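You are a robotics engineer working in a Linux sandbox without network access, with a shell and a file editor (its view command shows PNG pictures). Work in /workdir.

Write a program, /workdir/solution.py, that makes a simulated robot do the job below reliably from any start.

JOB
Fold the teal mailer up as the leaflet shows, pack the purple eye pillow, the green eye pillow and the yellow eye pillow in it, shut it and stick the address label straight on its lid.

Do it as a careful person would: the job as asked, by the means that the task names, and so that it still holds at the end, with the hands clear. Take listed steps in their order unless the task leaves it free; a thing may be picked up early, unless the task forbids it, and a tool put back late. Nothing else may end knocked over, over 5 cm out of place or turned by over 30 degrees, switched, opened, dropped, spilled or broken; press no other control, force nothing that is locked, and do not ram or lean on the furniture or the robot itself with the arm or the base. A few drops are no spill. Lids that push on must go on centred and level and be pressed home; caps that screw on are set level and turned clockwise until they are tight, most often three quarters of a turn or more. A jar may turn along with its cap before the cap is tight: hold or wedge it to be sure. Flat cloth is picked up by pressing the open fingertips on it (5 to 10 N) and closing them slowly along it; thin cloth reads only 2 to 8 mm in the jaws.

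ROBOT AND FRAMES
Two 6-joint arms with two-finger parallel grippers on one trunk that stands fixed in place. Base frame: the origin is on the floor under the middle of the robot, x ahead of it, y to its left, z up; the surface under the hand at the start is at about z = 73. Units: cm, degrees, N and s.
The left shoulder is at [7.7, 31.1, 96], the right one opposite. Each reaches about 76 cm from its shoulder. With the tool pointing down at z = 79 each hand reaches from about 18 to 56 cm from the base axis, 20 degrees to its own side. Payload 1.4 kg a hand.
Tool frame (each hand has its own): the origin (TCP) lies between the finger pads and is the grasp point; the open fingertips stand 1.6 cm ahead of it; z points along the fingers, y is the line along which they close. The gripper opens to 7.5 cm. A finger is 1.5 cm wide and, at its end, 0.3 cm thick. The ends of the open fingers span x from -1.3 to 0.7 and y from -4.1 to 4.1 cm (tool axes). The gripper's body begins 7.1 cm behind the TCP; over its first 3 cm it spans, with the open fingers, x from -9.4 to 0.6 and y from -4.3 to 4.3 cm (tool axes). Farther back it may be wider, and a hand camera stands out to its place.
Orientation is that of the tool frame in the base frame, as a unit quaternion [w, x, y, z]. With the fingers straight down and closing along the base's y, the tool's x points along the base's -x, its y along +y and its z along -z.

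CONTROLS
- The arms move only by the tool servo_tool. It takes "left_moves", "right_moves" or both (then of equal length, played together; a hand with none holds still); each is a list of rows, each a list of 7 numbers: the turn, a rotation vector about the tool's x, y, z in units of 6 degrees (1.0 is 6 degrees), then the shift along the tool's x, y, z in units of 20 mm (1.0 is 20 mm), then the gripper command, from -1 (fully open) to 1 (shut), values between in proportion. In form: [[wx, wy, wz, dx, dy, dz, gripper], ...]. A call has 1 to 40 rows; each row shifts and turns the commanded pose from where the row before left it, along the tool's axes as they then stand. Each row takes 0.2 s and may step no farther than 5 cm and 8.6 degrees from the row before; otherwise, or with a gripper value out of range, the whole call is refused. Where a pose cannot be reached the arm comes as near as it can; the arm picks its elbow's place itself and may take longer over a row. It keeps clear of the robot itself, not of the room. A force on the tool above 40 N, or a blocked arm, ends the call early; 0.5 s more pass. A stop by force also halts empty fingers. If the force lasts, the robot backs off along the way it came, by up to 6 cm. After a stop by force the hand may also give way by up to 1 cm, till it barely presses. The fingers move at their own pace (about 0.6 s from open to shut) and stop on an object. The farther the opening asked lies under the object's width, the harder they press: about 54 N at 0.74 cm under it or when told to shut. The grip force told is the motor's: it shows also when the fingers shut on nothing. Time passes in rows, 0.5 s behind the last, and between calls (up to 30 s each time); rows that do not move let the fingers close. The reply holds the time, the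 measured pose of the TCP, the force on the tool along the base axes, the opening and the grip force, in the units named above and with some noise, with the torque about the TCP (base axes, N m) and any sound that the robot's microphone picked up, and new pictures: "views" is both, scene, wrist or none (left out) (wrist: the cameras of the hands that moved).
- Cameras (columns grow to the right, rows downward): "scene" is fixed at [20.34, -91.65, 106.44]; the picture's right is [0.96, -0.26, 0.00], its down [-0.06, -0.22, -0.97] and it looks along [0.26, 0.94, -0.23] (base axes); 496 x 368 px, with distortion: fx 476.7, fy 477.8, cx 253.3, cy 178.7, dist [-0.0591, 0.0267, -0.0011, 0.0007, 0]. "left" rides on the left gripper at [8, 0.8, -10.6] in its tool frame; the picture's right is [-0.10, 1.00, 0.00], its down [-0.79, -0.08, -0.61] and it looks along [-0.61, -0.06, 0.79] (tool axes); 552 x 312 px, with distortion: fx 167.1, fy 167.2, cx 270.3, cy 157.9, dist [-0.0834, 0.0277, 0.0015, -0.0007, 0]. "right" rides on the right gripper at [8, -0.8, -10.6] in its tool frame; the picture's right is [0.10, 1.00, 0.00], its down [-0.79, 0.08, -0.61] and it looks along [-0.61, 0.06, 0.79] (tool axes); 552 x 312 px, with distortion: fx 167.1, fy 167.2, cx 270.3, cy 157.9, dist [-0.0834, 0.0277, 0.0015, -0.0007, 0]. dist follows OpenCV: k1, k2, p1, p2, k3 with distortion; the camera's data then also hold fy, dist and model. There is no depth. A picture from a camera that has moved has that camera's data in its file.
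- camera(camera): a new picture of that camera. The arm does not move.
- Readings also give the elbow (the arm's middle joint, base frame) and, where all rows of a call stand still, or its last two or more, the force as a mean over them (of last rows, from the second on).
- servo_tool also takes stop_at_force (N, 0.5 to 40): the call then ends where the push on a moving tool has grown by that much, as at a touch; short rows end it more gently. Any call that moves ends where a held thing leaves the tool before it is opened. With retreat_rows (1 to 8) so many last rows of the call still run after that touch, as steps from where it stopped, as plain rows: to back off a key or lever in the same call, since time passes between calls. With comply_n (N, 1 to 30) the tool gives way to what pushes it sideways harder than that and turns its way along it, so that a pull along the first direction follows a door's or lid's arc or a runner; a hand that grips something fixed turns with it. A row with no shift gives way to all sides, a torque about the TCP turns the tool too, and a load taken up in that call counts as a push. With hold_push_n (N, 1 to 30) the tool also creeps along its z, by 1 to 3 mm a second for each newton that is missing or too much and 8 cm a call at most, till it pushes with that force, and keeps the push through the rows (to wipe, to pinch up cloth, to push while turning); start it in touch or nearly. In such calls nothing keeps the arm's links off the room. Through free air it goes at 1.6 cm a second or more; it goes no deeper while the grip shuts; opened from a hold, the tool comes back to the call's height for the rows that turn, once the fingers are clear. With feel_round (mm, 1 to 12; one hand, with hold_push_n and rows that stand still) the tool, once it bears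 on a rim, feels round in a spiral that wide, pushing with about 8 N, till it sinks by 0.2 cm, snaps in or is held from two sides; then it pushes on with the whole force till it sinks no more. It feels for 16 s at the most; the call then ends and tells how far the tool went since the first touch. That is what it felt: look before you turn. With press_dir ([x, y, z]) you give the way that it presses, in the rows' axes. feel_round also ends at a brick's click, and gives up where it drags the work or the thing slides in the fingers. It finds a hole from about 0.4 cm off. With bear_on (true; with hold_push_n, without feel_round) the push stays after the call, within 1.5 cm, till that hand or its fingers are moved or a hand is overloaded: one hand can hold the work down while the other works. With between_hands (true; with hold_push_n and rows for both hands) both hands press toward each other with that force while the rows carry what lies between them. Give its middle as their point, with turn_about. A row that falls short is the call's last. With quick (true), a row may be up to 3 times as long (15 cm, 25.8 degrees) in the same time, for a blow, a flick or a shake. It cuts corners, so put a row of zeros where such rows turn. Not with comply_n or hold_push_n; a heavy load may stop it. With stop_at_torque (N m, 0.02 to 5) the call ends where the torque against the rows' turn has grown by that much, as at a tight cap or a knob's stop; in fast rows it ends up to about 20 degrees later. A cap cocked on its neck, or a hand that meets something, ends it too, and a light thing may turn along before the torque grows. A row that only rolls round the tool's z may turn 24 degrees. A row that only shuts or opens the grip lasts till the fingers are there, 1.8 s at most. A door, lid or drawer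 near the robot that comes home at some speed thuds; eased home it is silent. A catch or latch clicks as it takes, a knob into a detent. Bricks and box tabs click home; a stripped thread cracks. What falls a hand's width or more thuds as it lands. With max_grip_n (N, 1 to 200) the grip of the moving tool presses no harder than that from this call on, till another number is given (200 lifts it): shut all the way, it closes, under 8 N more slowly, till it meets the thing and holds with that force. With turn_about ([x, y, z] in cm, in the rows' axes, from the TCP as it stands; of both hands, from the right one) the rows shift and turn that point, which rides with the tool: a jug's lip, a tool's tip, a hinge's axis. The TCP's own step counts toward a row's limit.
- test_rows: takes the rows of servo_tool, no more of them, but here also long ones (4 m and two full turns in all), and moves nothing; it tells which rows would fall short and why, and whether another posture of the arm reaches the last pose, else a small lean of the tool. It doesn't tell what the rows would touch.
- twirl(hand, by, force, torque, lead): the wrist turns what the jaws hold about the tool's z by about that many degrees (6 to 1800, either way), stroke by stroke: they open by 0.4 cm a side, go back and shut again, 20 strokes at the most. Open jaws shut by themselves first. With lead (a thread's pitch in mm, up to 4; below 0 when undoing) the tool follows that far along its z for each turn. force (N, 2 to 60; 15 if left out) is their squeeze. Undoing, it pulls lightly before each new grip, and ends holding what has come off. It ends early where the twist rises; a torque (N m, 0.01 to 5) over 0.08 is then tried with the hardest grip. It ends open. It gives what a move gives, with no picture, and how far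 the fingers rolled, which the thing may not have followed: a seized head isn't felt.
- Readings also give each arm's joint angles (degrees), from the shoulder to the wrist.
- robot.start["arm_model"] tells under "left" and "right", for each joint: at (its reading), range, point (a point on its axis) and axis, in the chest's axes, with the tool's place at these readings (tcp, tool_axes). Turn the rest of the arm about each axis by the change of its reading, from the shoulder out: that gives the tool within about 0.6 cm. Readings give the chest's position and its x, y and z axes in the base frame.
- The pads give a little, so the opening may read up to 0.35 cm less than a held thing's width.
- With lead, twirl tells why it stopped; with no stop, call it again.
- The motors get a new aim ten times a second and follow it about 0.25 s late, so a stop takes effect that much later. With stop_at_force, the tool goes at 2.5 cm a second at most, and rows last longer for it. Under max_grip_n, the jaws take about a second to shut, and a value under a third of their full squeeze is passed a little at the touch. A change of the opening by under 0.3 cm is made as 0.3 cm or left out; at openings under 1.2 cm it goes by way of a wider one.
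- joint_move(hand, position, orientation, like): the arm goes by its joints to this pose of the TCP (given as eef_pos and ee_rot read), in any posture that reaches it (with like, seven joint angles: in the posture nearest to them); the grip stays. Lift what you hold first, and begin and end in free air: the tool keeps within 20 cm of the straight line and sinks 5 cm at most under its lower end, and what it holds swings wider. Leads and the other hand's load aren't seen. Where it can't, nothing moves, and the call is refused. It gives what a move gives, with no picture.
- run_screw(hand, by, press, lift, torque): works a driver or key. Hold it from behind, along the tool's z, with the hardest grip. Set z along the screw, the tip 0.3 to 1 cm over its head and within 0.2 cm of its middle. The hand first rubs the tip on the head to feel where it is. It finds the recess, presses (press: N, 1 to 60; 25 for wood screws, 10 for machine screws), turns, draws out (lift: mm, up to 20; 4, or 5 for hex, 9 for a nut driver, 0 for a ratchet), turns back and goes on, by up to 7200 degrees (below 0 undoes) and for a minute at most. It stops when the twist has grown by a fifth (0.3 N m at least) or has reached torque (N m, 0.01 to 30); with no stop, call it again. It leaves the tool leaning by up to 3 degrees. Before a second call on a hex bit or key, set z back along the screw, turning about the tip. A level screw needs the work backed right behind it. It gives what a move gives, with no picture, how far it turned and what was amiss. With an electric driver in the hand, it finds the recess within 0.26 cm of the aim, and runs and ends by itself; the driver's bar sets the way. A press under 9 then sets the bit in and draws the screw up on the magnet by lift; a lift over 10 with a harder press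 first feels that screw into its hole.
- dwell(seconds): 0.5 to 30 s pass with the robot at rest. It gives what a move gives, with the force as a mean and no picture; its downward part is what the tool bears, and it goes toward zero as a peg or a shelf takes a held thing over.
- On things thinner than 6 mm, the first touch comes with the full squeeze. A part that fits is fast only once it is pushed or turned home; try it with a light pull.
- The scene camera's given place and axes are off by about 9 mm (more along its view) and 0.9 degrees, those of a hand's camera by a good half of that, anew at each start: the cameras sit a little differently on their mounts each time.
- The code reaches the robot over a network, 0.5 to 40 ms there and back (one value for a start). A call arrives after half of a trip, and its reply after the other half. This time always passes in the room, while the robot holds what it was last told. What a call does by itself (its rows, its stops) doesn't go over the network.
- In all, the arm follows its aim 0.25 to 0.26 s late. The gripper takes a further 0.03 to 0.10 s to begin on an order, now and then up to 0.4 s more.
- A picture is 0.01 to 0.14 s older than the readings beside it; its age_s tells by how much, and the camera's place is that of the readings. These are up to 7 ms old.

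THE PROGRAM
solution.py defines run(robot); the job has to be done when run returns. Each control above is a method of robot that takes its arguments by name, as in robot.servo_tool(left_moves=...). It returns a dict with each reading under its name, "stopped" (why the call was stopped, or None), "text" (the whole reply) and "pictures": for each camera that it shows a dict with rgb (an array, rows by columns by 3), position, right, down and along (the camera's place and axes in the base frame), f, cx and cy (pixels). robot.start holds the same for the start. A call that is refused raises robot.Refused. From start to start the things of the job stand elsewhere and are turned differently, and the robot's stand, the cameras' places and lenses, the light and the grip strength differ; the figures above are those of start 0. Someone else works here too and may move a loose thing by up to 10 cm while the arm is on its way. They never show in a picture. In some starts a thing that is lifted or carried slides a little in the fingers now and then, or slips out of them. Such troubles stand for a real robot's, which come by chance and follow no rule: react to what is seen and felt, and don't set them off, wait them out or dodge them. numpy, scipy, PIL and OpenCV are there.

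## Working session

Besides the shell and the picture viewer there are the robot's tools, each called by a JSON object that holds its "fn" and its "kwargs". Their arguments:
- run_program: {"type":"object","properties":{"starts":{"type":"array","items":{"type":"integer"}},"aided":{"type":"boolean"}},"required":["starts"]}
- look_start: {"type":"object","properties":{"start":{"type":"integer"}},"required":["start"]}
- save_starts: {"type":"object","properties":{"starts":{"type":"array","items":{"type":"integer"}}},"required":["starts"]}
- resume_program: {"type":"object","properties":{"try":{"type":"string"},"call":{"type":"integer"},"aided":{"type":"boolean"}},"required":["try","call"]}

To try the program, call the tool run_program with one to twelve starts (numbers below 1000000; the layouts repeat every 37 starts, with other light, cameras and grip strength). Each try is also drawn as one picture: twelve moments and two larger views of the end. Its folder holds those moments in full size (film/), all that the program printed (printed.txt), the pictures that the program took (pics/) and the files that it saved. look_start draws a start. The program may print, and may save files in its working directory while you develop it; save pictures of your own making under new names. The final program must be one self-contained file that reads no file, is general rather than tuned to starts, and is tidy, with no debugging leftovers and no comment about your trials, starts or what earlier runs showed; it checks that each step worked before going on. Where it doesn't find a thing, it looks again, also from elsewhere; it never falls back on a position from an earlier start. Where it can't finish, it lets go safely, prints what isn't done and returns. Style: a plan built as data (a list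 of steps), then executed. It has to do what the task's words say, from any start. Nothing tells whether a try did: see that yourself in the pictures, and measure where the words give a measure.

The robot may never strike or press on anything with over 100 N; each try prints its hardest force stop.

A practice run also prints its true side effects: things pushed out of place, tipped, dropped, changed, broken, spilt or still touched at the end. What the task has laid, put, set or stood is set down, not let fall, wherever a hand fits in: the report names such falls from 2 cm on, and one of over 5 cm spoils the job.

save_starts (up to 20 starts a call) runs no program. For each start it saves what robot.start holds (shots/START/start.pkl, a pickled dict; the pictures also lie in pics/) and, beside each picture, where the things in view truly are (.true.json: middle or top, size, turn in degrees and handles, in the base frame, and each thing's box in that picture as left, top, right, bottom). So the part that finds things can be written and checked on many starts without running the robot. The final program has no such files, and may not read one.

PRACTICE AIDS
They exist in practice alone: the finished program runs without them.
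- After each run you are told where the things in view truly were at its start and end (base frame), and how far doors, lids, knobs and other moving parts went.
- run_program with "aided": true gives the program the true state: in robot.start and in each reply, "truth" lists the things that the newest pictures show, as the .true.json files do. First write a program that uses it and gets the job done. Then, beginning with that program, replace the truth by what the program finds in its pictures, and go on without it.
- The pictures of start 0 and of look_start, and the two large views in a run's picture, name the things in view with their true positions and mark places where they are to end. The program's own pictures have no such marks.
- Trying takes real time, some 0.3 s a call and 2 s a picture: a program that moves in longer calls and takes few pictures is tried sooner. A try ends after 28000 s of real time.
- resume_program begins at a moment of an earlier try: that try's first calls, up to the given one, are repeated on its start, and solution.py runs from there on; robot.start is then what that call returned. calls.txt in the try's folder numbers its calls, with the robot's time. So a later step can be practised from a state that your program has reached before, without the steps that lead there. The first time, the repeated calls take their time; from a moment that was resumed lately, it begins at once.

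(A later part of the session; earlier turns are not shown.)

```bash
cd /workdir; cat src/2_arms.py
```

```text
# ---------------------------------------------------------------- the arms

STIFFNESS = vec(80, 80, 80, 10, 10, 10)
PLAY = vec(.22, .32, .3, .28, .3, .25)
RANGE = vec((-148, 173), (-88, 118), (22, 175), (-88, 88), (2, 178), (-118, 118))
SURE_ELBOW = 38  # with the elbow straighter than this, the hand is far from where it is read
UPPER, FORE, LINK, WRIST = 26.4, vec(-6, 0, 24.5), 7.39, vec(4.4, 0, 16.63)
FINGER, PALM, MOTOR, CAMERA, JOINT, FOREARM, UPPER_ARM = range(7)
# Spread of the errors of joint zeros, tool shift and turn, shoulder shift and turn, and joint scales.
ERROR_SPREAD = np.repeat([3, .1, .3, .7, .6, .8], [6, 3, 3, 3, 3, 6])


def hand_balls(opening, side):
    """Balls (x, y, z, radius, part) that fill the hand, in the tool frame."""
    balls = []
    for z, back, thick in ((1.3, -.9, .35), (0, -1.6, .6), (-1.5, -2.6, 1), (-3, -4, 1.4), (-4.5, -5.6, 1.9),
                           (-6, -7.6, 2.4)):
        r = max(thick / 2, .3)
        balls += [(x, k * (opening + thick) / 2, z, r, FINGER)
                  for k in (-1, 1) for x in np.linspace(back + r, .6 - r, max(2, int((.6 - back) / 1.2)))]
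    balls += [(x, y, -8.6, 1.6, PALM) for x in (-7.9, -5.5, -3.3, -.9) for y in (-3.3, -1.1, 1.1, 3.3)]
    balls += [(-4.4, 0, z, 3, MOTOR) for z in (-12, -14.5, -17, -19)]
    balls += [(x, 0, -11, 1, CAMERA) for x in (0, 2, 4, 6)] + [(8.5, .8 * side, -11.2, 1.8, CAMERA)]
    return np.array(balls)


class Arm:
    """Kinematics of one arm, both as its motors read it and as it truly stands."""

    def __init__(self, chest, hand):
        self.side = SIDE[hand]
        self.base = vec(*chest) + vec(6, 30 * self.side, 0)
        self.errors, self.offset, self.load = np.zeros(len(ERROR_SPREAD)), ZERO, np.zeros((0, 5))

    def chain(self, q):
        """Tool place and orientation as read, and a point on and the direction of each joint's axis."""
        q, k = np.moveaxis(q, -1, 0), self.side
        R1 = rot(EZ, -k * q[0])
        R2, R3, R4 = (R1 @ rot(EY, a) for a in np.cumsum(q[1:4], 0))
        R = R4 @ rot(EX, k * (90 - q[4])) @ rot(EZ, -k * q[5])
        P2 = self.base + 2 * R1[..., 0]
        P3 = P2 + UPPER * R2[..., 2]
        P4 = P3 + R3 @ FORE
        P5 = P4 + LINK * R4[..., 2]
        points = np.stack([P2 * 0 + self.base, P2, P3, P4, P5, P5], -2)
        axes = np.stack([-k * R1[..., 2], R1[..., 1], R1[..., 1], R1[..., 1], -k * R4[..., 0], -k * R[..., 2]], -2)
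        return P5 + R @ WRIST, R, points, axes

    def inverse(self, p, R):
        """The joint angles at which the tool is read at this pose."""
        C, k, fore = p - R @ WRIST - self.base, self.side, norm(FORE)
        yaw = np.degrees(np.arctan2(C[..., 1], C[..., 0]))
        M = rot(EZ, -yaw) @ R
        pitch = np.degrees(np.arctan2(M[..., 0, 2], M[..., 2, 2]) + np.pi / 4) % 360 - 45
        r, z = norm(C[..., :2]) - 2 - LINK * sind(pitch), C[..., 2] - LINK * cosd(pitch)
        bend = np.arccos(np.clip((r * r + z * z - UPPER ** 2 - fore ** 2) / (2 * UPPER * fore), -1, 1))
        q2 = np.degrees(np.arctan2(r, z) - np.arctan2(fore * np.sin(bend), UPPER + fore * np.cos(bend)))
        q3 = np.degrees(bend - np.arctan2(FORE[0], FORE[2]))
        q5 = 90 + k * np.degrees(np.arcsin(np.clip(M[..., 1, 2], -1, 1)))
        q6 = -k * np.degrees(np.arctan2(M[..., 1, 0], M[..., 1, 1]))
        return np.stack([-k * yaw, q2, q3, pitch - q2 - q3, q5, q6], -1)

    def true(self, q, errors=None):
        """Where the tool truly is at these joint readings."""
        e, offset = (self.errors, self.offset) if errors is None else (errors, ZERO)
        p, R = self.chain(q + e[:6] + e[18:] * (q - vec(30, 40, 95, 40, 90, 0)) / 57)[:2]
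        lean, foot = from_rotvec(np.radians(e[15:18])), self.base - 4.1 * EZ
        R = lean @ R
        return foot + offset + e[12:15] + (p - foot) @ lean.T + R @ e[6:9], R @ from_rotvec(np.radians(e[9:12]))

    def solve(self, p, R):
        """The joint readings at which the tool truly has this pose."""
        aim_p, aim_R = p, R
        for _ in range(5):
            q = self.inverse(aim_p, aim_R)
            got_p, got_R = self.true(q)
            aim_p, aim_R = aim_p + p - got_p, R @ flip(got_R) @ aim_R
        return q

    def nearest(self, p, R, at=ZERO):
        """As solve, but within the joints' ranges: the tool point `at` keeps its place and the orientation gives."""
        q, low, high = self.solve(p, R), RANGE[:, 0] + 2.5, RANGE[:, 1] - 2.5
        if ((q >= low) & (q <= high)).all():
            return q
        for _ in range(12):
            q = np.clip(q, low, high)
            (got_p, got_R), (points, axes) = self.true(q), self.chain(q)[2:]
            place = got_p + got_R @ at
            miss = np.concatenate([p + R @ at - place, 2 * to_rotvec(R @ flip(got_R))], -1)
            J = np.concatenate([np.cross(axes, place[..., None, :] - points), 2 * axes], -1)
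            free = np.ones(q.shape, bool)
            for _ in range(3):
                K = J * free[..., None]
                step = np.linalg.solve(K @ flip(K) + .02 * np.eye(6), K @ miss[..., None])[..., 0]
                free &= ~((q <= low) & (step < 0) | (q >= high) & (step > 0))
            q = q + np.clip(np.degrees(step) * free, -15, 15)
        return np.clip(q, low, high)

    def joints(self, way):
        return self.nearest(way.point(), way.R, way.at)

    def miss(self, q, way):
        """By how many cm and degrees the tool misses a waypoint."""
        p, R = self.true(q)
        return norm(way.p - p - R @ way.at), np.degrees(norm(to_rotvec(way.R @ R.T)))

    @staticmethod
    def margin(q):
        return np.minimum(q - RANGE[:, 0], RANGE[:, 1] - q).min(-1)

    def sag(self, q, way, share):
        """How far the soft joints must be commanded beyond q to exert that share of a waypoint's load."""
        p, R, points, axes = self.chain(q)
        levers = np.cross(axes, (p + R @ way.at)[..., None, :] - points) / 100
        return np.degrees((levers @ way.F + axes @ way.T) * share / STIFFNESS)

    def balls(self, q, opening):
        """Centres, radii and parts of balls that fill the arm."""
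        p, R = self.true(q)
        points, axes = (np.moveaxis(a, -2, 0)[..., None, :] for a in self.chain(q)[2:])
        hand, t = np.r_[hand_balls(opening, self.side), self.load], np.linspace(0, 1, 8)[:, None]
        along = unit(points[3] - points[2])
        knee = points[2] + along * 1.4 + np.cross(along, axes[2]) * 5.8
        centres = [p[..., None, :] + hand[:, :3] @ flip(R), points[4] + self.side * 5.45 * axes[4], points[3],
                   knee + (points[3] - knee) * t, points[1] + (points[2] - points[1]) * t]
        return (np.concatenate(centres, -2), np.r_[hand[:, 3], 3.4, 4, [3.3] * 8, [3.8] * 8],
                np.r_[hand[:, 4], JOINT, JOINT, [FOREARM] * 8, [UPPER_ARM] * 8])


def clearance(balls, other=None, card=None, blocks=None, fingers=False):
    """Room to spare at each posture, by obstacle. The fingers may touch the card unless `fingers` is set."""
    C, r, part = balls
    room = {'table': np.where(part > FINGER, C[..., 2] - 1.2, 999) - TABLE,
            'shelf': np.hypot(np.maximum(C[..., 0] - 16.5, 0), np.maximum(C[..., 2] - 83.4, 0)) - 1.8,
            'shoulder': norm(np.maximum(np.abs(np.abs(C) - vec(8, 30, 90)) - vec(7, 5, 9), 0)) - 1.2}
    room['shelf'][..., part == MOTOR] -= 1
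    room['shelf'][..., part >= FOREARM] = room['shoulder'][..., part >= JOINT] = 99
    if other is not None:
        room['arm'] = (norm(C[..., None, :] - other[0]) - other[1]).min(-1) - 2.2
    if card is not None:
        room['card'] = np.where(fingers | (part > FINGER), card.query(C)[0] - .5, 99)
    for name, block in (blocks or {}).items():
        room[name] = block.distance(C) - block.room
    return {name: (d - r).min(-1) for name, d in room.items()}


class Driver:
    """Leads the arms through waypoints, allowing for their calibration, softness and friction."""

    def __init__(self, robot):
        self.robot, self.last, self.clicks, self.adrift = robot, robot.start, 0, set()
        self.arm = {h: Arm(robot.start['chest position'], h) for h in HANDS}
        self.command, self.way, self.aim, self.lead, self.trim = {}, {}, {}, {}, {}
        for h in HANDS:
            self.restart(h, self.opening(h))

    def reading(self, h):
        return vec(*self.last[h + '_eef_pos']), Rotation.from_quat(np.roll(self.last[h + '_ee_rot'], -1)).as_matrix()

    def q(self, h):
        return self.arm[h].inverse(*self.reading(h))

    def pose(self, h):
        return self.arm[h].true(self.q(h))

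    def point(self, h, at):
        p, R = self.pose(h)
        return p + R @ at

    def opening(self, h):
        return self.last[h + '_opening']

    def force(self, h):
        return vec(*self.last[h + '_ft_force'])

    def balls(self, h):
        return self.arm[h].balls(self.q(h), self.opening(h))

    def restart(self, h, opening):
        """Go on from where the arm is."""
        self.command[h], self.aim[h], self.way[h] = self.reading(h), self.q(h), Way(*self.pose(h), opening)
        self.lead[h], self.trim[h] = np.zeros(6), np.zeros(6)

    def recalibrate(self, h, errors):
        self.arm[h].errors = errors
        self.way[h] = Way(*self.arm[h].true(self.aim[h]), self.way[h].o)

    def set_offset(self, h, offset):
        self.way[h], self.arm[h].offset = self.way[h].but(offset - self.arm[h].offset), offset

    def heard(self, reply):
        self.last = reply
        self.clicks += reply['text'].count('click')
        return reply

    def wait(self, seconds):
        self.heard(self.robot.dwell(seconds=seconds))

    def leg(self, h, end, q_end, rows):
        """The poses to command, row by row, on the way to the next waypoint."""
        arm, start, t = self.arm[h], self.way[h], np.arange(1, rows + 1)[:, None] / rows
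        if end.joint:
            Q, self.trim[h] = self.aim[h] + (q_end - self.aim[h]) * t, np.zeros(6)
        else:
            R = start.R @ from_rotvec(to_rotvec(start.R.T @ end.R) * t)
            Q = arm.nearest(start.point(end.at) * (1 - t) + end.p * t - R @ end.at, R, end.at)
        lead = []
        for step in np.diff(Q, axis=0, prepend=[self.aim[h]]):
            self.lead[h] = np.clip(self.lead[h] + 1.5 * step, -PLAY, PLAY)
            lead.append(self.lead[h])
        self.way[h], self.aim[h] = end, q_end
        places, turns = arm.chain(Q + lead + self.trim[h] + arm.sag(Q, start, 1 - t) + arm.sag(Q, end, t))[:2]
        return [(p, R, end.o) for p, R in zip(places, turns)]

    def goals(self, ways, speed, turn):
        ends = {h: [self.arm[h].joints(w) for w in ws] for h, ws in ways.items()}
        for h, ws in ways.items():
            if any((self.arm[h].miss(q, w) > vec(1.5, 25)).any() for q, w in zip(ends[h], ws)):
                raise Trouble(f'the {h} hand cannot reach')
        goals = {h: [] for h in ways}
        for i in range(len(next(iter(ways.values())))):
            seconds = .2
            for h, ws in ways.items():
                a, b = self.way[h], ws[i]
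                seconds = max(seconds, np.abs(ends[h][i] - self.aim[h]).max() / max(turn, 40), norm(b.F - a.F) / 12,
                              norm(b.p - a.point(b.at)) / speed, np.degrees(norm(to_rotvec(a.R.T @ b.R))) / turn)
            for h, ws in ways.items():
                end = ws[i].but(o=self.way[h].o if ws[i].o is None else ws[i].o, joint=ws[i].joint)
                goals[h] += self.leg(h, end, ends[h][i], int(np.ceil(seconds * 5 - 1e-3)))
        return goals

    def rows(self, goals):
        """The servo rows that lead through these commanded poses, and the goal that each row serves."""
        rows, now, serves = {h: [] for h in goals}, dict(self.command), []
        for i in range(len(next(iter(goals.values())))):
            steps = {h: (g[i][0] - now[h][0], to_rotvec(now[h][1].T @ g[i][1])) for h, g in goals.items()}
            n = int(max(max(norm(d) / 4.8, np.degrees(norm(w)) / 8.4) for d, w in steps.values())) + 1
            serves += [i] * n
            for h, (d, w) in steps.items():
                grip = np.clip(1 - goals[h][i][2] / 3.75, -1, 1)
                rows[h] += [np.r_[np.degrees(w) / 6 / n, d @ now[h][1] @ from_rotvec(w * j / n) / n / 2, grip].tolist()
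                            for j in range(n)]
                now[h] = goals[h][i][:2]
        return rows, serves

    def move(self, ways, speed=10, turn=35, hold=0, grip=None):
        """Move one hand, or both together, through a waypoint or a list of them."""
        ways = {h: w if isinstance(w, list) else [w] for h, w in ways.items()}
        goals = {h: g + g[-1:] * hold for h, g in self.goals(ways, speed, turn).items()}
        for _ in range(6):
            stop, done = self.play(goals, {'max_grip_n': grip} if grip else {})
            if not stop:
                self.command.update({h: g[-1][:2] for h, g in goals.items()})
                return self.synchronise(*self.adrift)
            if 'held thing' not in stop:
                break
            # Card that slides through the fingers on purpose ends the call too: play the remaining rows.
            goals = {h: g[done:] for h, g in goals.items()}
            self.command.update({h: g[0][:2] for h, g in goals.items()})
            self.synchronise(*HANDS)
        self.wait(1)
        for h in HANDS:
            self.restart(h, self.way[h].o)
        self.synchronise(*HANDS)
        raise Trouble(stop)

    def play(self, goals, options):
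        """Gives the reason, if the rows were cut short, and the goal at which that was."""
        rows, serves = self.rows(goals)
        for first in range(0, len(serves), 40):
            part = {h + '_moves': r[first:first + 40] for h, r in rows.items()}
            reply = self.heard(self.robot.servo_tool(**part, **options))
            stop = reply['stopped'] or ('a pose is out of reach' if 'out of reach' in reply['text'] else '')
            if stop:
                row = re.search(r'row (\d+)', stop)
                return stop, serves[min(first + int(row[1]) - 1 if row else first, len(serves) - 1)]
        return None, None

    def synchronise(self, *hands):
        """Rows are steps from the commanded pose, which is unknown after a stop: give that pose outright."""
        for h in hands:
            p, R = self.command[h]
            try:
                self.heard(self.robot.joint_move(hand=h, position=p.tolist(), like=self.last[h + '_joint angles'],
                                                 orientation=np.roll(Rotation.from_matrix(R).as_quat(), 1).tolist()))
                self.adrift.discard(h)
            except self.robot.Refused:
                self.adrift.add(h)

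    def settle(self, h, tolerance=.15):
        """Trim away what the hand has come to rest off its waypoint, unless something holds it off."""
        way = self.way[h]
        for _ in range(3):
            miss, twist = self.arm[h].miss(self.q(h), Way(*self.arm[h].true(self.aim[h])))
            if miss < tolerance and twist < 6 * tolerance or norm(self.force(h)) > 22:
                break
            self.trim[h] = self.trim[h] + self.aim[h] - self.q(h)
            self.move({h: way.but()})
```

```bash
cd /workdir; cat src/7a_poses.py; cat dev.py
```

```text
# ---------------------------------------------------------------- how the hands stand to the card

def flat_pinch(card, u, v, length, R, opening):
    """One finger on a crease at (u, v), the other beyond the edge of the panel; the tool point is the former."""
    out = card.towards(0, np.sign(v))
    R = rot(np.cross(out, EZ), -2.3) @ R
    at = tip(-np.sign(R[:, 1] @ out) * (opening / 2 + .15), -.3 - .7 * np.clip(8 * R[2, 0], -1, 1))
    return Way(card.at(u, v, .25) - out * max(opening - length - .45, .15), R, opening, at)


def rolled(card, way, a):
    """A flat pinch, rolled about its crease so that the panel rises."""
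    return way.turned(way.p, rot(card.towards(np.sign((way.p - card.centre) @ card.axes()[:, 1]), 0), a))


def pin(card, u, v, *tilts):
    return Way(card.at(u, v, .3), card.ori(*tilts), 0, tip())


def under_lid(card, a, rest=0, o=None, du=None):
    """The left hand's lower finger bears the lid while the back wall stands at a degrees."""
    along, behind = card.towards(cosd(a), 0, sind(a)), lambda a: card.towards(sind(a), 0, -cosd(a))
    r, o = ramp(a, 8, 12, 25, 9, 100, 9, 135, 9.8), (.7 if a < 60 else 2.5) if o is None else o
    du = ramp(a, 10, -.2, 40, -.25, 70, -.3, 90, -.3, 115, -.12, 145, -.1) if du is None else du
    wrist = card.towards(du, 1, ramp(a, 10, .4, 25, .3, 60, .25, 90, .3, 115, .35, 145, .42))
    p = card.at(6.65, ramp(a, 8, 10.5, 25, 8.6, 70, 8.6, 100, 8.9), .15) + r * along + .3 * behind(a)
    R = frame(-wrist, y=behind(a - ramp(a, 90, 0, 115, 15)))
    return Way(p, R, o, tip(o / 2 + .15), -behind(a) * crease(a, 21, rest) / r)


def under_wing(card, v):
    return under_lid(card, 3, o=3).slack(p=card.at(19, v, .4))


def round_lid(card, a):
    """Open fingers on either side of the lid, and the way there."""
    way = under_lid(card, a, du=0).slack(o=6, at=tip(1.1))
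    return [way.but(card.towards(0, 8, 2.4)), way]


def behind_wall(card, a, rest=0, push=0, out=0):
    """Shut fingers behind the lid and, farther over, behind the back wall itself."""
    r, behind = ramp(a, 80, 10, 90, 9.5, 102, 8, 115, 5.3), card.towards(sind(a), 0, -cosd(a))
    p = card.at(6.65 + r * cosd(a), ramp(a, 80, 9, 102, 8) + out, .15 + r * sind(a)) + .45 * behind
    tilt, lean = ramp(a, 80, 62, 115, 40, 140, 20), ramp(a, 60, 12, 75, 5, 115, -15, 140, -10)
    R = card.ori(tilt, lean, ramp(a, 80, 75, 140, 62))
    return Way(p, R, 0, tip(), -behind * (push + crease(a, 21, rest) / r))


def ear_handle(card, a, o=0, out=0):
    """The left front ear between the fingers, with the front wall at a degrees."""
    R, swing = card.axes() @ rot(EY, a), ramp(a, 0, 0, 20, 12, 45, 25, 70, 33)
    up, along = -R[:, 0], R @ vec(0, cosd(30), sind(30))
    fingers = frame(-along * cosd(swing) - up * sind(swing), y=R @ vec(0, sind(30), -cosd(30)))
    force = R[:, 2] * crease(a, 21) / 3.4 * (o == 0)
    return Way(card.at(-6.65, 10.5 + out, .15) + 3.6 * up + 2.2 * along, fingers, o, tip(), force)


def wall_clamp(card, o, push=9, u=-6.1):
    """The right hand's rear finger stands on the base, behind the front wall."""
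    return Way(card.at(u, -7.5, .3), card.ori(-20, 2 * (o < 1), 90), o, tip(-o / 2), -push * EZ)


def behind_ear(card, h, wall, a):
    """Shut fingers that push an ear which stands at a degrees."""
    k, name = SIDE[h], f'{h} {wall} ear'
    R, t = card.frames({name: a})[name]
    if wall == 'back':
        u = ramp(a, 30, 9.5, 80, 9.95)
        tilts = (ramp(a, 10, -12, 60, -25, 100, -35, 150, -42), k * ramp(a, 0, 47, 100, 32, 165, 22),
                 k * ramp(a, 20, 0, 60, 15))
    else:
        u, tilts = -9.95, (ramp(a, 100, 0, 150, 10), k * ramp(a, 100, 20, 150, 30), k * 30)
    p = t + R @ vec(u, k * 14.8, ramp(a, -26, -1.9, 0, -1.3, 60, -.7))
    return Way(p, card.ori(*tilts), 0, tip(), R[:, 2] * crease(a, 6) / 4.3)


def beside_ear(card, h, wall, a):
    """From where the fingers get behind an ear."""
    return behind_ear(card, h, wall, a).slack(card.towards(0, 3 * SIDE[h], 2.5) if wall == 'back' else 5 * EZ)


def ear_tips(card, a, o=0, push=0):
    """The tips of both left ears between the fingers, with the back wall at a degrees."""
    p = card.on('left back ear', 7.85, 16.15, 0, {'back': a, 'left back ear': 90})
    return Way(p, card.ori(ramp(a, 70, -52, 91, -40)), o, tip(), -push * EZ)


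def before_wing(card, h, u):
    return Way(card.at(u, SIDE[h] * 13.4, 13.5), card.ori(-40, SIDE[h] * 25), 0, tip(x=-1))


def under_side(card, h, v):
    return Way(card.at(0, SIDE[h] * v, .8), card.ori(-33, SIDE[h] * 48), 0, tip())


def rolling(card, h, outer, bend, r, lean, o=None):
    """One finger on the inner wall, r from its crease. With no opening given, the other bears the outer wall."""
    def way(a):
        return vec(cosd(a), sind(a))

    k, top, inner = SIDE[h], ramp(bend, 0, 0, 40, 9, 100, 16, 150, 25, 180, 70), outer + bend
    lever, normal = 6.53 * way(outer) + .68 * way(outer + top) + r * way(inner), way(inner + 90)
    p, force = vec(10.8, .15) + lever - .33 * normal, normal * crease(outer, 13) / max(lever @ way(inner), 8)
    if outer > 80:
        force = ramp(inner, 140, -1.5, 180, -2, 255, -1), min(normal[1] * (crease(bend - top, 13) / r + .7), -.5)
    if o is None:
        o = max((.15 - (lever - .33 * normal) @ way(outer - 90)) / (way(-lean) @ way(outer - 90)) - .15, .9)
    R = card.ori(ramp(inner, 205, -33, 255, -42), k * lean)
    return Way(card.at(1.5, k * p[0], p[1]), R, o, tip(-k * (o / 2 + .15)), card.towards(0, k * force[0], force[1]))


def rolls(card, h, flat):
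    """The waypoints that roll a side wall up and over, as far as 55 degrees past level."""
    rising = ((10, 12, 4.8), (14, 20, 4.4), (25, 35, 3.8), (40, 48, 3.5)) if flat else (
        (6, 46, 2.4), (18, 50, 2.4), (32, 54, 2.6), (45, 57, 3))
    return [rolling(card, h, *stage) for stage in (
        *((*stage, 50, 0) for stage in rising), (56, 60, 3.4, 50, 3), (67, 66, 3.8, 50, 6.5), (80, 72, 4.2, 50),
        (91, 90, 4.6, 36), (91, 115, 4.7, 20), (91, 145, 4.6, 8))]


def side_grip(card, h, u, z, tilt, o):
    return Way(card.at(u, SIDE[h] * 10.46, z), card.ori(tilt), o, tip())


def palm_on_side(card, h, o):
    return Way(card.at(-4.3, SIDE[h] * 10.46, 7.2), card.ori(-50.5), o, vec(.5, 0, -7.1))


def face_grip(card, h, name, u, v, swing, o, angles, forward=0, up=1):
    """Fingers from the side on both faces of the lid or one of its flaps."""
    R, t = card.frames(angles)[name]
    fingers = R @ frame((-sind(swing), -SIDE[h] * cosd(swing), 0), x=-EX * up)
    return Way(t + R @ vec(u, SIDE[h] * v, forward), fingers, o, tip())


def tuck_grip(card, a, o=0, v=6.8):
    way = face_grip(card, LEFT, 'tuck', 29.3, v, 15, o, {'tuck': a}, up=-1)
    return way.but(T=card.towards(0, -1) * crease(a, 19) / 100 * (o == 0))


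def wing_grip(card, h, a, o=0, v=11.8):
    way = face_grip(card, h, f'{h} wing', 20.3, v, 32, o, {f'{h} wing': a})
    return way.but(T=-SIDE[h] * EZ * crease(a, 12) / 100 * (o == 0))


def beside_lid(card, h, a, gap, v):
    """One finger behind the lid, which stands at a degrees, and the other so far in front of it."""
    u, swing = (20.6, 15) if h == LEFT else (21.6, 17)
    return face_grip(card, h, 'lid', u, v, swing, gap + .8, {'lid': a}, gap / 2 - .4)


def behind_wing(card, h, a, rest):
    r = ramp(a, 40, 2.7, 90, 3.7, 120, 4)
    way = beside_lid(card, h, card.angle['lid'], r * sind(a) + .15, 9.7 + r * cosd(a) + .15 * sind(a))
    return way.but(F=card.towards(0, -SIDE[h]) * crease(a + 4, 12, rest) / r * sind(a))


def lid_grip(card, h, a, share=1.):
    """The lid and its folded wing between the fingers, with its hinge pressed down."""
    way, force = beside_lid(card, h, a, 1.1, 6.6), -5 * EZ
    torque = np.cross(card.at(6.65, SIDE[h] * 7, 6.65) - way.p, force) + card.towards(0, -1) * crease(a, 19)
    return way.but(o=0, F=force * share, T=torque * share / 100)


def backstop(card):
    return Way(card.at(7.3, 2, 5.6), card.ori(47, 0, 75), 0, tip())


def straddle(card, lid, tuck, r, tilt, o=None):
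    """One finger on the tuck flap, r from its crease, and the other on the lid."""
    def way(a):
        return card.towards(-sind(a), 0, cosd(a))

    corner, across = card.at(6.65, 0, 6.66) + 12.94 * way(lid), card.towards(cosd(tilt), 0, -sind(tilt))
    p, normal = corner + r * way(lid + tuck) - .15 * way(lid + tuck + 90), -way(lid + 90)
    if o is None:
        o = np.clip(((corner - p) @ normal + .15) / (across @ normal), 0, 7.5)
    R = frame(card.towards(-sind(tilt), 0, -cosd(tilt)), x=card.towards(0, -1))
    bend = crease(tuck, 19, 49) / r
    pull = (crease(lid, 21, 30) - bend * (r + 12.94 * cosd(tuck))) / (12.94 * sind(tuck))
    force = bend * way(lid + tuck + 90) + pull * way(lid + tuck)
    return Way(p, R @ rot(EY, -10), o, tip(-np.sign(R[:, 1] @ across) * o / 2), force)


def level_pinch(p, heading, dip, o):
    """Fingers one above the other."""
    return Way(p, frame(vec(cosd(heading) * cosd(dip), sind(heading) * cosd(dip), -sind(dip)), y=-EZ), o, tip())


def label_hold(swing):
    """How the fingers hold the label: their swing from its long side, and their place along and across it."""
    return swing, -3.2, -swing / 40


def label_grip(label, hold, o=0):
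    """The end of the label that hangs over its feeder, between the fingers."""
    swing, along, across = hold
    return level_pinch(label.centre + label.R @ vec(along, across, 0), label.yaw + swing, 30, o)


def on_lid(card, u, z=0):
    """A point of the line along which the label is to lie."""
    return card.on('lid', 19.7 - u, -2, -.15 - z)


def laying(card, hold, a, z=0):
    """The held end of the label, which leans by a degrees and whose far end is z above the lid."""
    swing, along, across = hold
    p = on_lid(card, 4.5 - (4.5 - along) * cosd(a), (4.5 - along) * sind(a) + z) + card.towards(0, across)
    return level_pinch(p, card.yaw + swing, np.clip(a - 3, 22, 30), 0)


def showing(card):
    """The held label, with its face to the left hand."""
    return level_pinch(card.at(-3, -3, 15), 60, 28, 0)


def watching(point, axes, slant, roll):
    """The left hand's camera looks at a point from 19 cm, about along the z of these axes."""
    return Way(point, axes @ rot(EY, slant) @ rot(EZ, roll) @ rot(EY, -16) @ DOWN, 7.5, vec(2.8, .8, 7.7))


def on_label(card, u, *tilts):
    return Way(on_lid(card, u), card.ori(*tilts), 0, tip())


def pillow_grip(pillow, turn, tilt, along, lean, twist=0):
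    p = pillow.centre + rot(EZ, pillow.yaw + turn) @ vec(along, 0, -.55 + 3 * abs(sind(lean)) + .5 * abs(sind(tilt)))
    return Way(p, rot(EZ, pillow.yaw + turn + twist) @ rot(EX, -lean) @ rot(EY, tilt) @ DOWN, 7.5, tip())


def pillow_balls(pillow, way):
    """Balls that fill a pillow, in the frame of the tool that has gripped it."""
    points = pillow.centre + vec(*itertools.product((-5, -2.5, 2.5, 5), (-1.8, 1.8), (0,))) @ pillow.R.T
    return np.c_[(points - way.point()) @ way.R, np.full((len(points), 2), (.9, FINGER))]


def stacked(card, level):
    return Block(card.at(1, 0, .3 + PILLOW[2] * (level + .5)), card.yaw + 90, PILLOW, 0)


# The waypoints that decide where the card should lie for each part of the work.

def flat_work(card):
    pinch = flat_pinch(card, 19.6, 9.7, 5.34, card.ori(-35), 6.6)
    return {LEFT: [pinch, rolled(card, pinch, 38), under_wing(card, 16.7),
                   *(under_lid(card, a) for a in (8, 25, 55, 90, 120, 146)), round_lid(card, 70)[0],
                   behind_wall(card, 59, out=8), *(behind_wall(card, a) for a in (70, 110, 156))],
            RIGHT: [pin(card, -3.4, -8.4, -10, -50), pin(card, -5.2, -14.8, 5, -35)]}


def front_work(card):
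    card = card.copy(angles={'front': 86, 'back': 75})
    return {LEFT: [flat_pinch(card, -9.5, 10.5, 6.02, card.ori(), 7.3), ear_handle(card, 0, 2.2, 5),
                   ear_handle(card, 70), round_lid(card, 80)[0], ear_tips(card, 69), ear_tips(card, 87),
                   *(behind_ear(card, LEFT, wall, a) for wall in ('front', 'back') for a in (-26, 60, 160))],
            RIGHT: [pin(card, .5, -6, -22, -25), wall_clamp(card, 7.5), wall_clamp(card, 0)]}


def side_work(card, h):
    card = card.copy(angles={'front': 86, 'back': 90})
    return {h: [under_side(card, h, 25.7), *rolls(card, h, True), palm_on_side(card, h, 0),
                before_wing(card, h, 11.2), beside_ear(card, h, 'back', -26),
                *(behind_ear(card, h, wall, a) for wall in ('front', 'back') for a in (-26, 60, 160))],
            OTHER[h]: [ear_tips(card, 87) if h == RIGHT else side_grip(card, RIGHT, 1.5, 1, -38, 0)]}


def lid_work(card):
    card = card.copy(angles={'back': 90})
    ways = {h: [wing_grip(card, h, 3, 3.5, 17.5), wing_grip(card, h, 78), beside_lid(card, h, 0, 1.7, 16.5),
                lid_grip(card, h, 0)] for h in HANDS}
    ways[LEFT] += [tuck_grip(card, 0, 3, 12), tuck_grip(card, 50), tuck_grip(card, 104), lid_grip(card, LEFT, 58)]
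    ways[RIGHT] += [side_grip(card, RIGHT, -1, 3, -42, 0)]
    return ways


def pack_work(card):
    return {LEFT: [pillow_grip(stacked(card, 0), 180, tilt, 0, -12).but(z * EZ) for tilt in (0, -20) for z in (0, 9)],
            RIGHT: [side_grip(card, RIGHT, -1, 3, -42, 0)]}


def shut_work(card):
    card, hold = card.copy(angles={'back': 90, 'lid': 90}), label_hold(0)
    return {LEFT: [backstop(card).but(card.towards(1.5, 0, 1)), beside_lid(card, LEFT, 29, 3.4, 15),
                   lid_grip(card, LEFT, 29)],
            RIGHT: [straddle(card, 30, 49, 3.9, -20), straddle(card, 56, 114, 3.6, -30), laying(card, hold, 33, 3),
                    laying(card, hold, 6).but(card.towards(-5, 0))]}


"""Development wrapper: logging, truth comparison, resuming."""
import sys,pickle,glob,time,traceback,os
sys.path.insert(0,'/workdir')
import prog
from prog import *
np.set_printoptions(precision=1,suppress=True,linewidth=200)
TRUE={'front':'front wall','back':'back wall','lid':'lid','tuck':'tuck flap'}
for w in HANDS: TRUE.update({f'{w} front ear':w+' front ear',f'{w} back ear':w+' back ear',f'{w} outer':w+' outer wall',f'{w} top':w+' wall top',f'{w} inner':w+' inner wall',f'{w} wing':w+' lid wing'})
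def short(n): return n if ' ' not in n else n[0].upper()+''.join(w[0] for w in n.split()[1:])
def log(*a):
    with open('log.txt','a') as f: print(*[round(x,2) if isinstance(x,float) else x for x in a],file=f)
class Proxy:
    loud=30
    def __init__(s,robot,n=0): s.r=robot; s.start=robot.start; s.Refused=robot.Refused; s.n=n; s.truth={}; s.pillows=[]; s.pics=0; s.clock=robot.start['clock']; s.said=set(); s.was={}
    def __getattr__(s,name):
        def call(**k):
            s.n+=1; r=getattr(s.r,name)(**k); s.clock=r.get('clock',s.clock); s.pics+=len(r.get('pictures') or ()) if name=='camera' else 0
            if name=='camera':
                T=r.get('truth') or []; T=T['things'] if isinstance(T,dict) else T
                s.truth.update({t['name'].replace('teal mailer ',''):t for t in T}); s.pillows=[t for t in T if t['name']=='eye pillow']
                for t in T:
                    if t['name'] in('address label','foam insert') and 'centre' in t:
                        if norm(vec(*t['centre'])-s.was.setdefault(t['name'],t['centre']))>.5: log('    MOVED',t['name'],s.was[t['name']],t['centre']); s.was[t['name']]=t['centre']
            if r.get('stopped'): log('    STOP',r['stopped'][:70],'of',len(k.get('left_moves') or k.get('right_moves') or ()))
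            for h in HANDS:
                if name=='servo_tool' and h+'_moves' in k and norm(vec(*r[h+'_ft_force']))>s.loud: log(f'    force[{s.n}]',h,vec(*r[h+'_ft_force']).round())
            for l in r['text'].split('\n'):
                if any(w in l for w in('leant','click','thud','crack','out of reach','fell short','struck')) and l not in s.said: log('    !!',l[:130]); s.said.add(l)
            return r
        return call
class Dev(Job):
    gauge=None; extra=True
    @property
    def P(s): return s.driver.robot
    def true_place(s):
        m=s.P.truth.get('teal mailer')
        if m and s.gauge:
            e,t=s.gauge; return np.r_[e[:2]+(rot(EZ,e[2]-t[2])@vec(*(vec(*m['centre'][:2])-t[:2]),0))[:2],wrap(m['yaw']+90+e[2]-t[2])]
    def to_mine(s,p):
        e,t=s.gauge; return vec(*e[:2],0)+rot(EZ,e[2]-t[2])@(vec(*p)-vec(*t[:2],0))
    def survey(s):
        super().survey(); m=s.P.truth.get('teal mailer')
        if m: s.gauge=s.card.place(),vec(*m['centre'][:2],m['yaw']+90)
        log('   card',s.card.place(),'true',s.gauge and s.gauge[1],{n:(*b.centre[:2].round().astype(int).tolist(),round(b.yaw)) for n,b in s.blocks.items()},'foot',s.blocks['leaflet'].centre[0]-10)
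    def choose_sites(s): super().choose_sites(); log('   sites',{k:v.tolist() for k,v in s.sites.items()})
    def views(s,*cams): s.P.truth={}; s.seen=super().views(*cams); return s.seen
    def look(s,*hands,aim=None,**k):
        before,unsure,rivals=s.card,dict(s.unsure),s.rivals; t0=time.process_time(); ok=super().look(*hands,aim=aim,**k); T=s.P.truth; tp=s.true_place(); f=prog.LAST[0]
        ang={n:T[k]['now'] for n,k in TRUE.items() if k in T}
        txt=' '.join(f'{short(n)}={ang[n]:.0f}'+(f'({s.card.angle[n]:.0f})' if abs(ang[n]-s.card.angle[n])>3.5 else '') if n in ang else f'{short(n)}=?{s.card.angle[n]:.0f}' for n in NAMES[1:] if (abs(ang[n])>3 or abs(s.card.angle[n])>3 if n in ang else not T and abs(s.card.angle[n])>3) and not(n in ang and 'top' in n or n in ang and abs(ang[n]-90)<6 and abs(s.card.angle[n]-90)<6 and n in TRAY and s.card.angle[n.split()[0]+' outer' if ' ' in n else 'left outer']>80))
        tilt=T.get('teal mailer',{}).get('tilt',0)
        log(f'   look#{s.P.pics-len(s.seen)}',''.join(h[0] for h in hands),'' if ok else 'UNSEEN',f'{f.matched}/{f.missed}',s.card.place(),'err' if tp is not None else '',(s.card.place()-tp) if tp is not None else '',f'tilt {tilt}' if tilt>1 else '',txt,('off '+str(s.arm[aim].offset)) if aim and norm(s.arm[aim].offset)>.25 else '')
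        pickle.dump(dict(card=before,rivals=rivals,unsure=unsure,after=s.card,views=[pack(v) for v in s.seen],fitted=[(v.p,v.R) for v in f.views],true=(tp,ang)),open(f'look{s.P.pics-len(s.seen):03d}.pkl','wb'))
        return ok
    def note(s,tag,*hands,cams=(SCENE,)):
        """extra pictures and the true state, without the program learning from them"""
        s.P.truth={}; n=s.P.pics
        for c in cams: s.eyes.shoot(c)
        T=s.P.truth; log(f'   note#{n}',tag,s.true_place(),T.get('teal mailer',{}).get('tilt'),' '.join(f'{short(n)}={T[k]["now"]:.0f}' for n,k in TRUE.items() if k in T and abs(T[k]['now'])>3 and not(n in TRAY and abs(T[k]['now']-90)<(3 if 'ear' in n or 'left' in n else 0.0))))
        for h in hands: w=s.way[h]; log('      ',h,'err',s.driver.point(h,w.at)-w.p,'rot',np.degrees(to_rotvec(s.driver.pose(h)[1]@w.R.T)),'o',s.driver.opening(h),'F',vec(*s.driver.last[h+'_ft_force']).round(),*(('q',s.driver.q(h).round()) if Arm.margin(s.driver.q(h))<10 else ()))
    def trace(s,step,*args,cams=(SCENE,RIGHT),skip=0):
        move=s.driver.move; n=[0]
        def traced(ways,*a,**k):
            move(ways,*a,**k); n[0]+=1
            if n[0]>skip: s.note(f'{step} {n[0]}',*ways,cams=cams)
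        s.driver.move=traced
        try: getattr(s,step)(*args)
        except Trouble as e: log('  TROUBLE',e)
        finally: del s.driver.move
    def gap(s,h,e):
        o=super().gap(h,e); s.gaps.append(o); return o
    def hold_down(s,*a):
        super().hold_down(*a); w=s.way[RIGHT]; log('   pin err',s.driver.point(RIGHT,w.at)-w.p)
    def pinch_up(s,h,way,*a):
        ok=super().pinch_up(h,way,*a); log('   pinch',ok,s.gaps); s.gaps=[]; return ok
    def route(s,h,goal,opening):
        v=super().route(h,goal,opening)
        if prog.LAST[1]>.3: log('   route short',prog.LAST[1])
        return v
    def see_pillow(s,c):
        ok=super().see_pillow(c); b=s.blocks[c]; t=min(s.P.pillows,key=lambda t:norm(s.to_mine(t['centre'])-b.centre),default=None) if s.gauge else None
        log(f'   pillow#{s.P.pics-1}',c,ok,b.centre,round(b.yaw),*(('err',b.centre-s.to_mine(t['centre']),round(wrap(b.yaw-t['yaw']-90,180)),'tilt',t['tilt']) if t else ())); return ok
    def see_label(s):
        ok=super().see_label(); b=s.blocks['label']; t=s.P.truth.get('address label')
        log(f'   label#{s.P.pics-1}',ok,b.centre,round(b.yaw),*(('err',b.centre-s.to_mine(t['centre']),round(wrap(b.yaw-t['yaw']-90,180))) if t and s.gauge else ())); return ok
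    def carry_pillow(s,c,way,goal): ok=super().carry_pillow(c,way,goal); log('   carried',c,way.p,'->',goal.p,ok,s.gaps); s.gaps=[]; return ok
    def shut_side(s,h):
        s.note('rolled',h,cams=(SCENE,h)); s.gaps=[]
        try: super().shut_side(h)
        finally: log('   shut',s.gaps); s.gaps=[]
    def latch_side(s,h):
        super().latch_side(h); log('   latch',s.gaps); s.gaps=[]; s.note('latched',h,cams=(SCENE,h))
    def seat_side(s,h): super().seat_side(h); s.note('seated',h,cams=(SCENE,h))
    def see_hold(s):
        h=s.held[RIGHT]; ok=super().see_hold(); log(f'   hold#{s.P.pics-1}',bool(ok),vec(*h),'->',vec(*s.held[RIGHT]),'label',{k:v for k,v in s.P.truth.get('address label',{}).items() if k in('yaw','tilt')}); return ok
    def check_label(s):
        try: super().check_label()
        finally:
            t,f=s.P.truth.get('address label'),prog.LAST[2]; o=on_lid(s.card,0)
            log(f'   LABEL#{s.P.pics-1}',f and((f.centre-o)@s.card.axes(),f.yaw),'true',t and s.gauge and((s.to_mine(t['centre'])-o)@s.card.axes(),round(wrap(t['yaw']+90+s.gauge[0][2]-s.gauge[1][2]-s.card.yaw,180),1),t['tilt'],t['foot_top_z']))
    def drag(s,c): log('   drag',c); super().drag(c)
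def pack(v):
    v=copy.copy(v); v.rgb=np.float16(v.rgb); v.coarse=None; return v
def unpack(v):
    v=copy.copy(v); v.rgb=np.float32(v.rgb); return v
def find_label(*a,f=prog.find_label,**k): prog.LAST[2]=f(*a,**k); return prog.LAST[2]
prog.find_label=find_label
prog.LAST=[None,0,None]; _track=prog.track
def track(*a): prog.LAST[0]=_track(*a); return prog.LAST[0]
prog.track=track
def dump(job,where):
    P=job.driver.robot; keep=job.driver.last; job.driver.robot=None; job.seen=None; job.driver.last={k:v for k,v in keep.items() if k not in('pictures','truth')}
    pickle.dump((job.__dict__,where),open(f'state{P.n:04d}.pkl','wb')); job.driver.robot=P; job.driver.last=keep
def play(robot,resume=None,until=None,cls=Dev,attempts=None,then=None):
    where=(0,0); t0=time.time()
    if resume:
        d,n=resume; job=cls.__new__(cls); job.__dict__,where=pickle.load(open(glob.glob(f'/workdir/runs/{d}/state{n:04d}.pkl')[0],'rb')); job.driver.robot=Proxy(robot,n)
    else: job=cls(Proxy(robot))
    job.gaps=[]; P=job.driver.robot; job.driver.__dict__.setdefault('adrift',set()); job.__dict__.setdefault('rivals',[]); job.__dict__.setdefault('labelled',False); job.__dict__.setdefault('clicks_before',{})
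    if resume: job.driver.last=robot.start if 'left_eef_pos' in robot.start else job.driver.last
    if then: return then(job)
    for i,(name,steps,after,done) in enumerate(PLAN):
        if i<where[0]: continue
        if until is not None and i>until: break
        for attempt in range(attempts or ATTEMPTS):
            j=0
            try:
                if attempt: log('  RECOVER'); job.recover()
                if attempt and done and getattr(job,done[0])(*done[1:]): log('  done already'); break
                for j,(step,*args) in enumerate(steps+after):
                    if not attempt and (i,j)<where: continue
                    dump(job,(i,j)); log(f'[{P.n}] t={P.clock:.0f} {i}.{j}',step,*[a for a in args if isinstance(a,str)]); job.gaps=[]; P.said=set()
                    getattr(job,step)(*args)
                    if job.gaps: log('   gaps',job.gaps)
                break
            except (Trouble,robot.Refused) as e:
                log('  TROUBLE',e,job.gaps); job.extra and job.note('trouble',cams=(SCENE,*HANDS))
                if j>=len(steps): job.recover(); break
            except Exception: log(traceback.format_exc()); print('crash',name); return
        else: print('gave up:',name); log('GAVE UP',round(time.time()-t0),'s real'); return
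    dump(job,(i,0)); job.extra and job.note('end',cams=(SCENE,)); log(f'[{P.n}] END t={P.clock:.0f}',round(time.time()-t0),'s real')
def auto(robot,*runs):
    """the saved state that belongs to this resumed moment"""
    S=os.getcwd().split('_start')[-1]; best=(9e9,None)
    for r in runs:
        for f in glob.glob(f'/workdir/runs/{r}_start{S}/log.txt'):
            for n,t in re.findall(r'^\[(\d+)\] t=(\d+)',open(f).read(),re.M): best=min(best,(abs(float(t)-robot.start['clock']),(f'{r}_start{S}',int(n))))
    log('resume',best); return best[1]
```

```bash
cd /workdir; ls runs/140_start255 runs/140_start255/pics | tail -40; tail -45 runs/140_start255/calls.txt | cut -c1-170; cat sh2.py
```

```text
537_scene.json
537_scene.png
538_left.json
538_left.png
541_left.json
541_left.png
542_right.json
542_right.png
543_scene.json
543_scene.png
551_left.json
551_left.png
552_scene.json
552_scene.png
553_left.json
553_left.png
556_left.json
556_left.png
557_right.json
557_right.png
558_scene.json
558_scene.png
566_left.json
566_left.png
567_scene.json
567_scene.png
568_left.json
568_left.png
571_left.json
571_left.png
572_right.json
572_right.png
573_scene.json
573_scene.png
581_left.json
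581_left.png
582_scene.json
582_scene.png
583_left.json
583_left.png
514 828.3 s camera
515 828.3 s camera
516 828.4 s camera
517 832.6 s servo_tool
518 834.5 s servo_tool
519 836.3 s servo_tool
520 837.5 s servo_tool
521 839.4 s servo_tool
522 841.2 s servo_tool
523 843.2 s servo_tool
524 843.2 s camera
525 843.2 s camera
526 843.5 s camera
527 847.6 s servo_tool
528 848.4 s servo_tool
529 848.4 s camera
530 848.5 s camera
531 848.5 s camera
532 852.7 s servo_tool
533 854.7 s servo_tool
534 856.4 s servo_tool
535 857.6 s servo_tool
536 859.6 s servo_tool
537 861.4 s servo_tool
538 863.4 s servo_tool
539 863.4 s camera
540 863.5 s camera
541 863.7 s camera
542 867.8 s servo_tool
543 868.6 s servo_tool
544 868.6 s camera
545 868.7 s camera
546 868.7 s camera
547 872.7 s servo_tool
548 874.6 s servo_tool
549 876.4 s servo_tool
550 877.6 s servo_tool
551 879.5 s servo_tool
552 881.4 s servo_tool
553 883.4 s servo_tool
554 883.4 s camera
555 883.5 s camera
556 883.7 s camera
557 887.1 s servo_tool
558 888.5 s servo_tool
"""sh2.py cols RUN_S 12l 13s ... RUN_S ... -> v/a.png"""
import cv2,numpy as np,glob,sys
cols=int(sys.argv[1]); T=[]
for n in sys.argv[2:]:
    if '_' in n: d=n.replace('_','_start'); continue
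    p=glob.glob(f'/workdir/runs/{d}/pics/{int(n[:-1]):03d}_{n[-1]}*.png')[0]; im=cv2.imread(p)
    im=cv2.resize(im[60:340] if 'scene' in p else im,(400,226),interpolation=cv2.INTER_AREA); cv2.putText(im,n,(5,18),0,.6,(0,255,255),2); T.append(im)
T+=[T[0]*0]*(-len(T)%cols); cv2.imwrite('/workdir/v/a.png',np.vstack([np.hstack(T[i:i+cols]) for i in range(0,len(T),cols)]))
```

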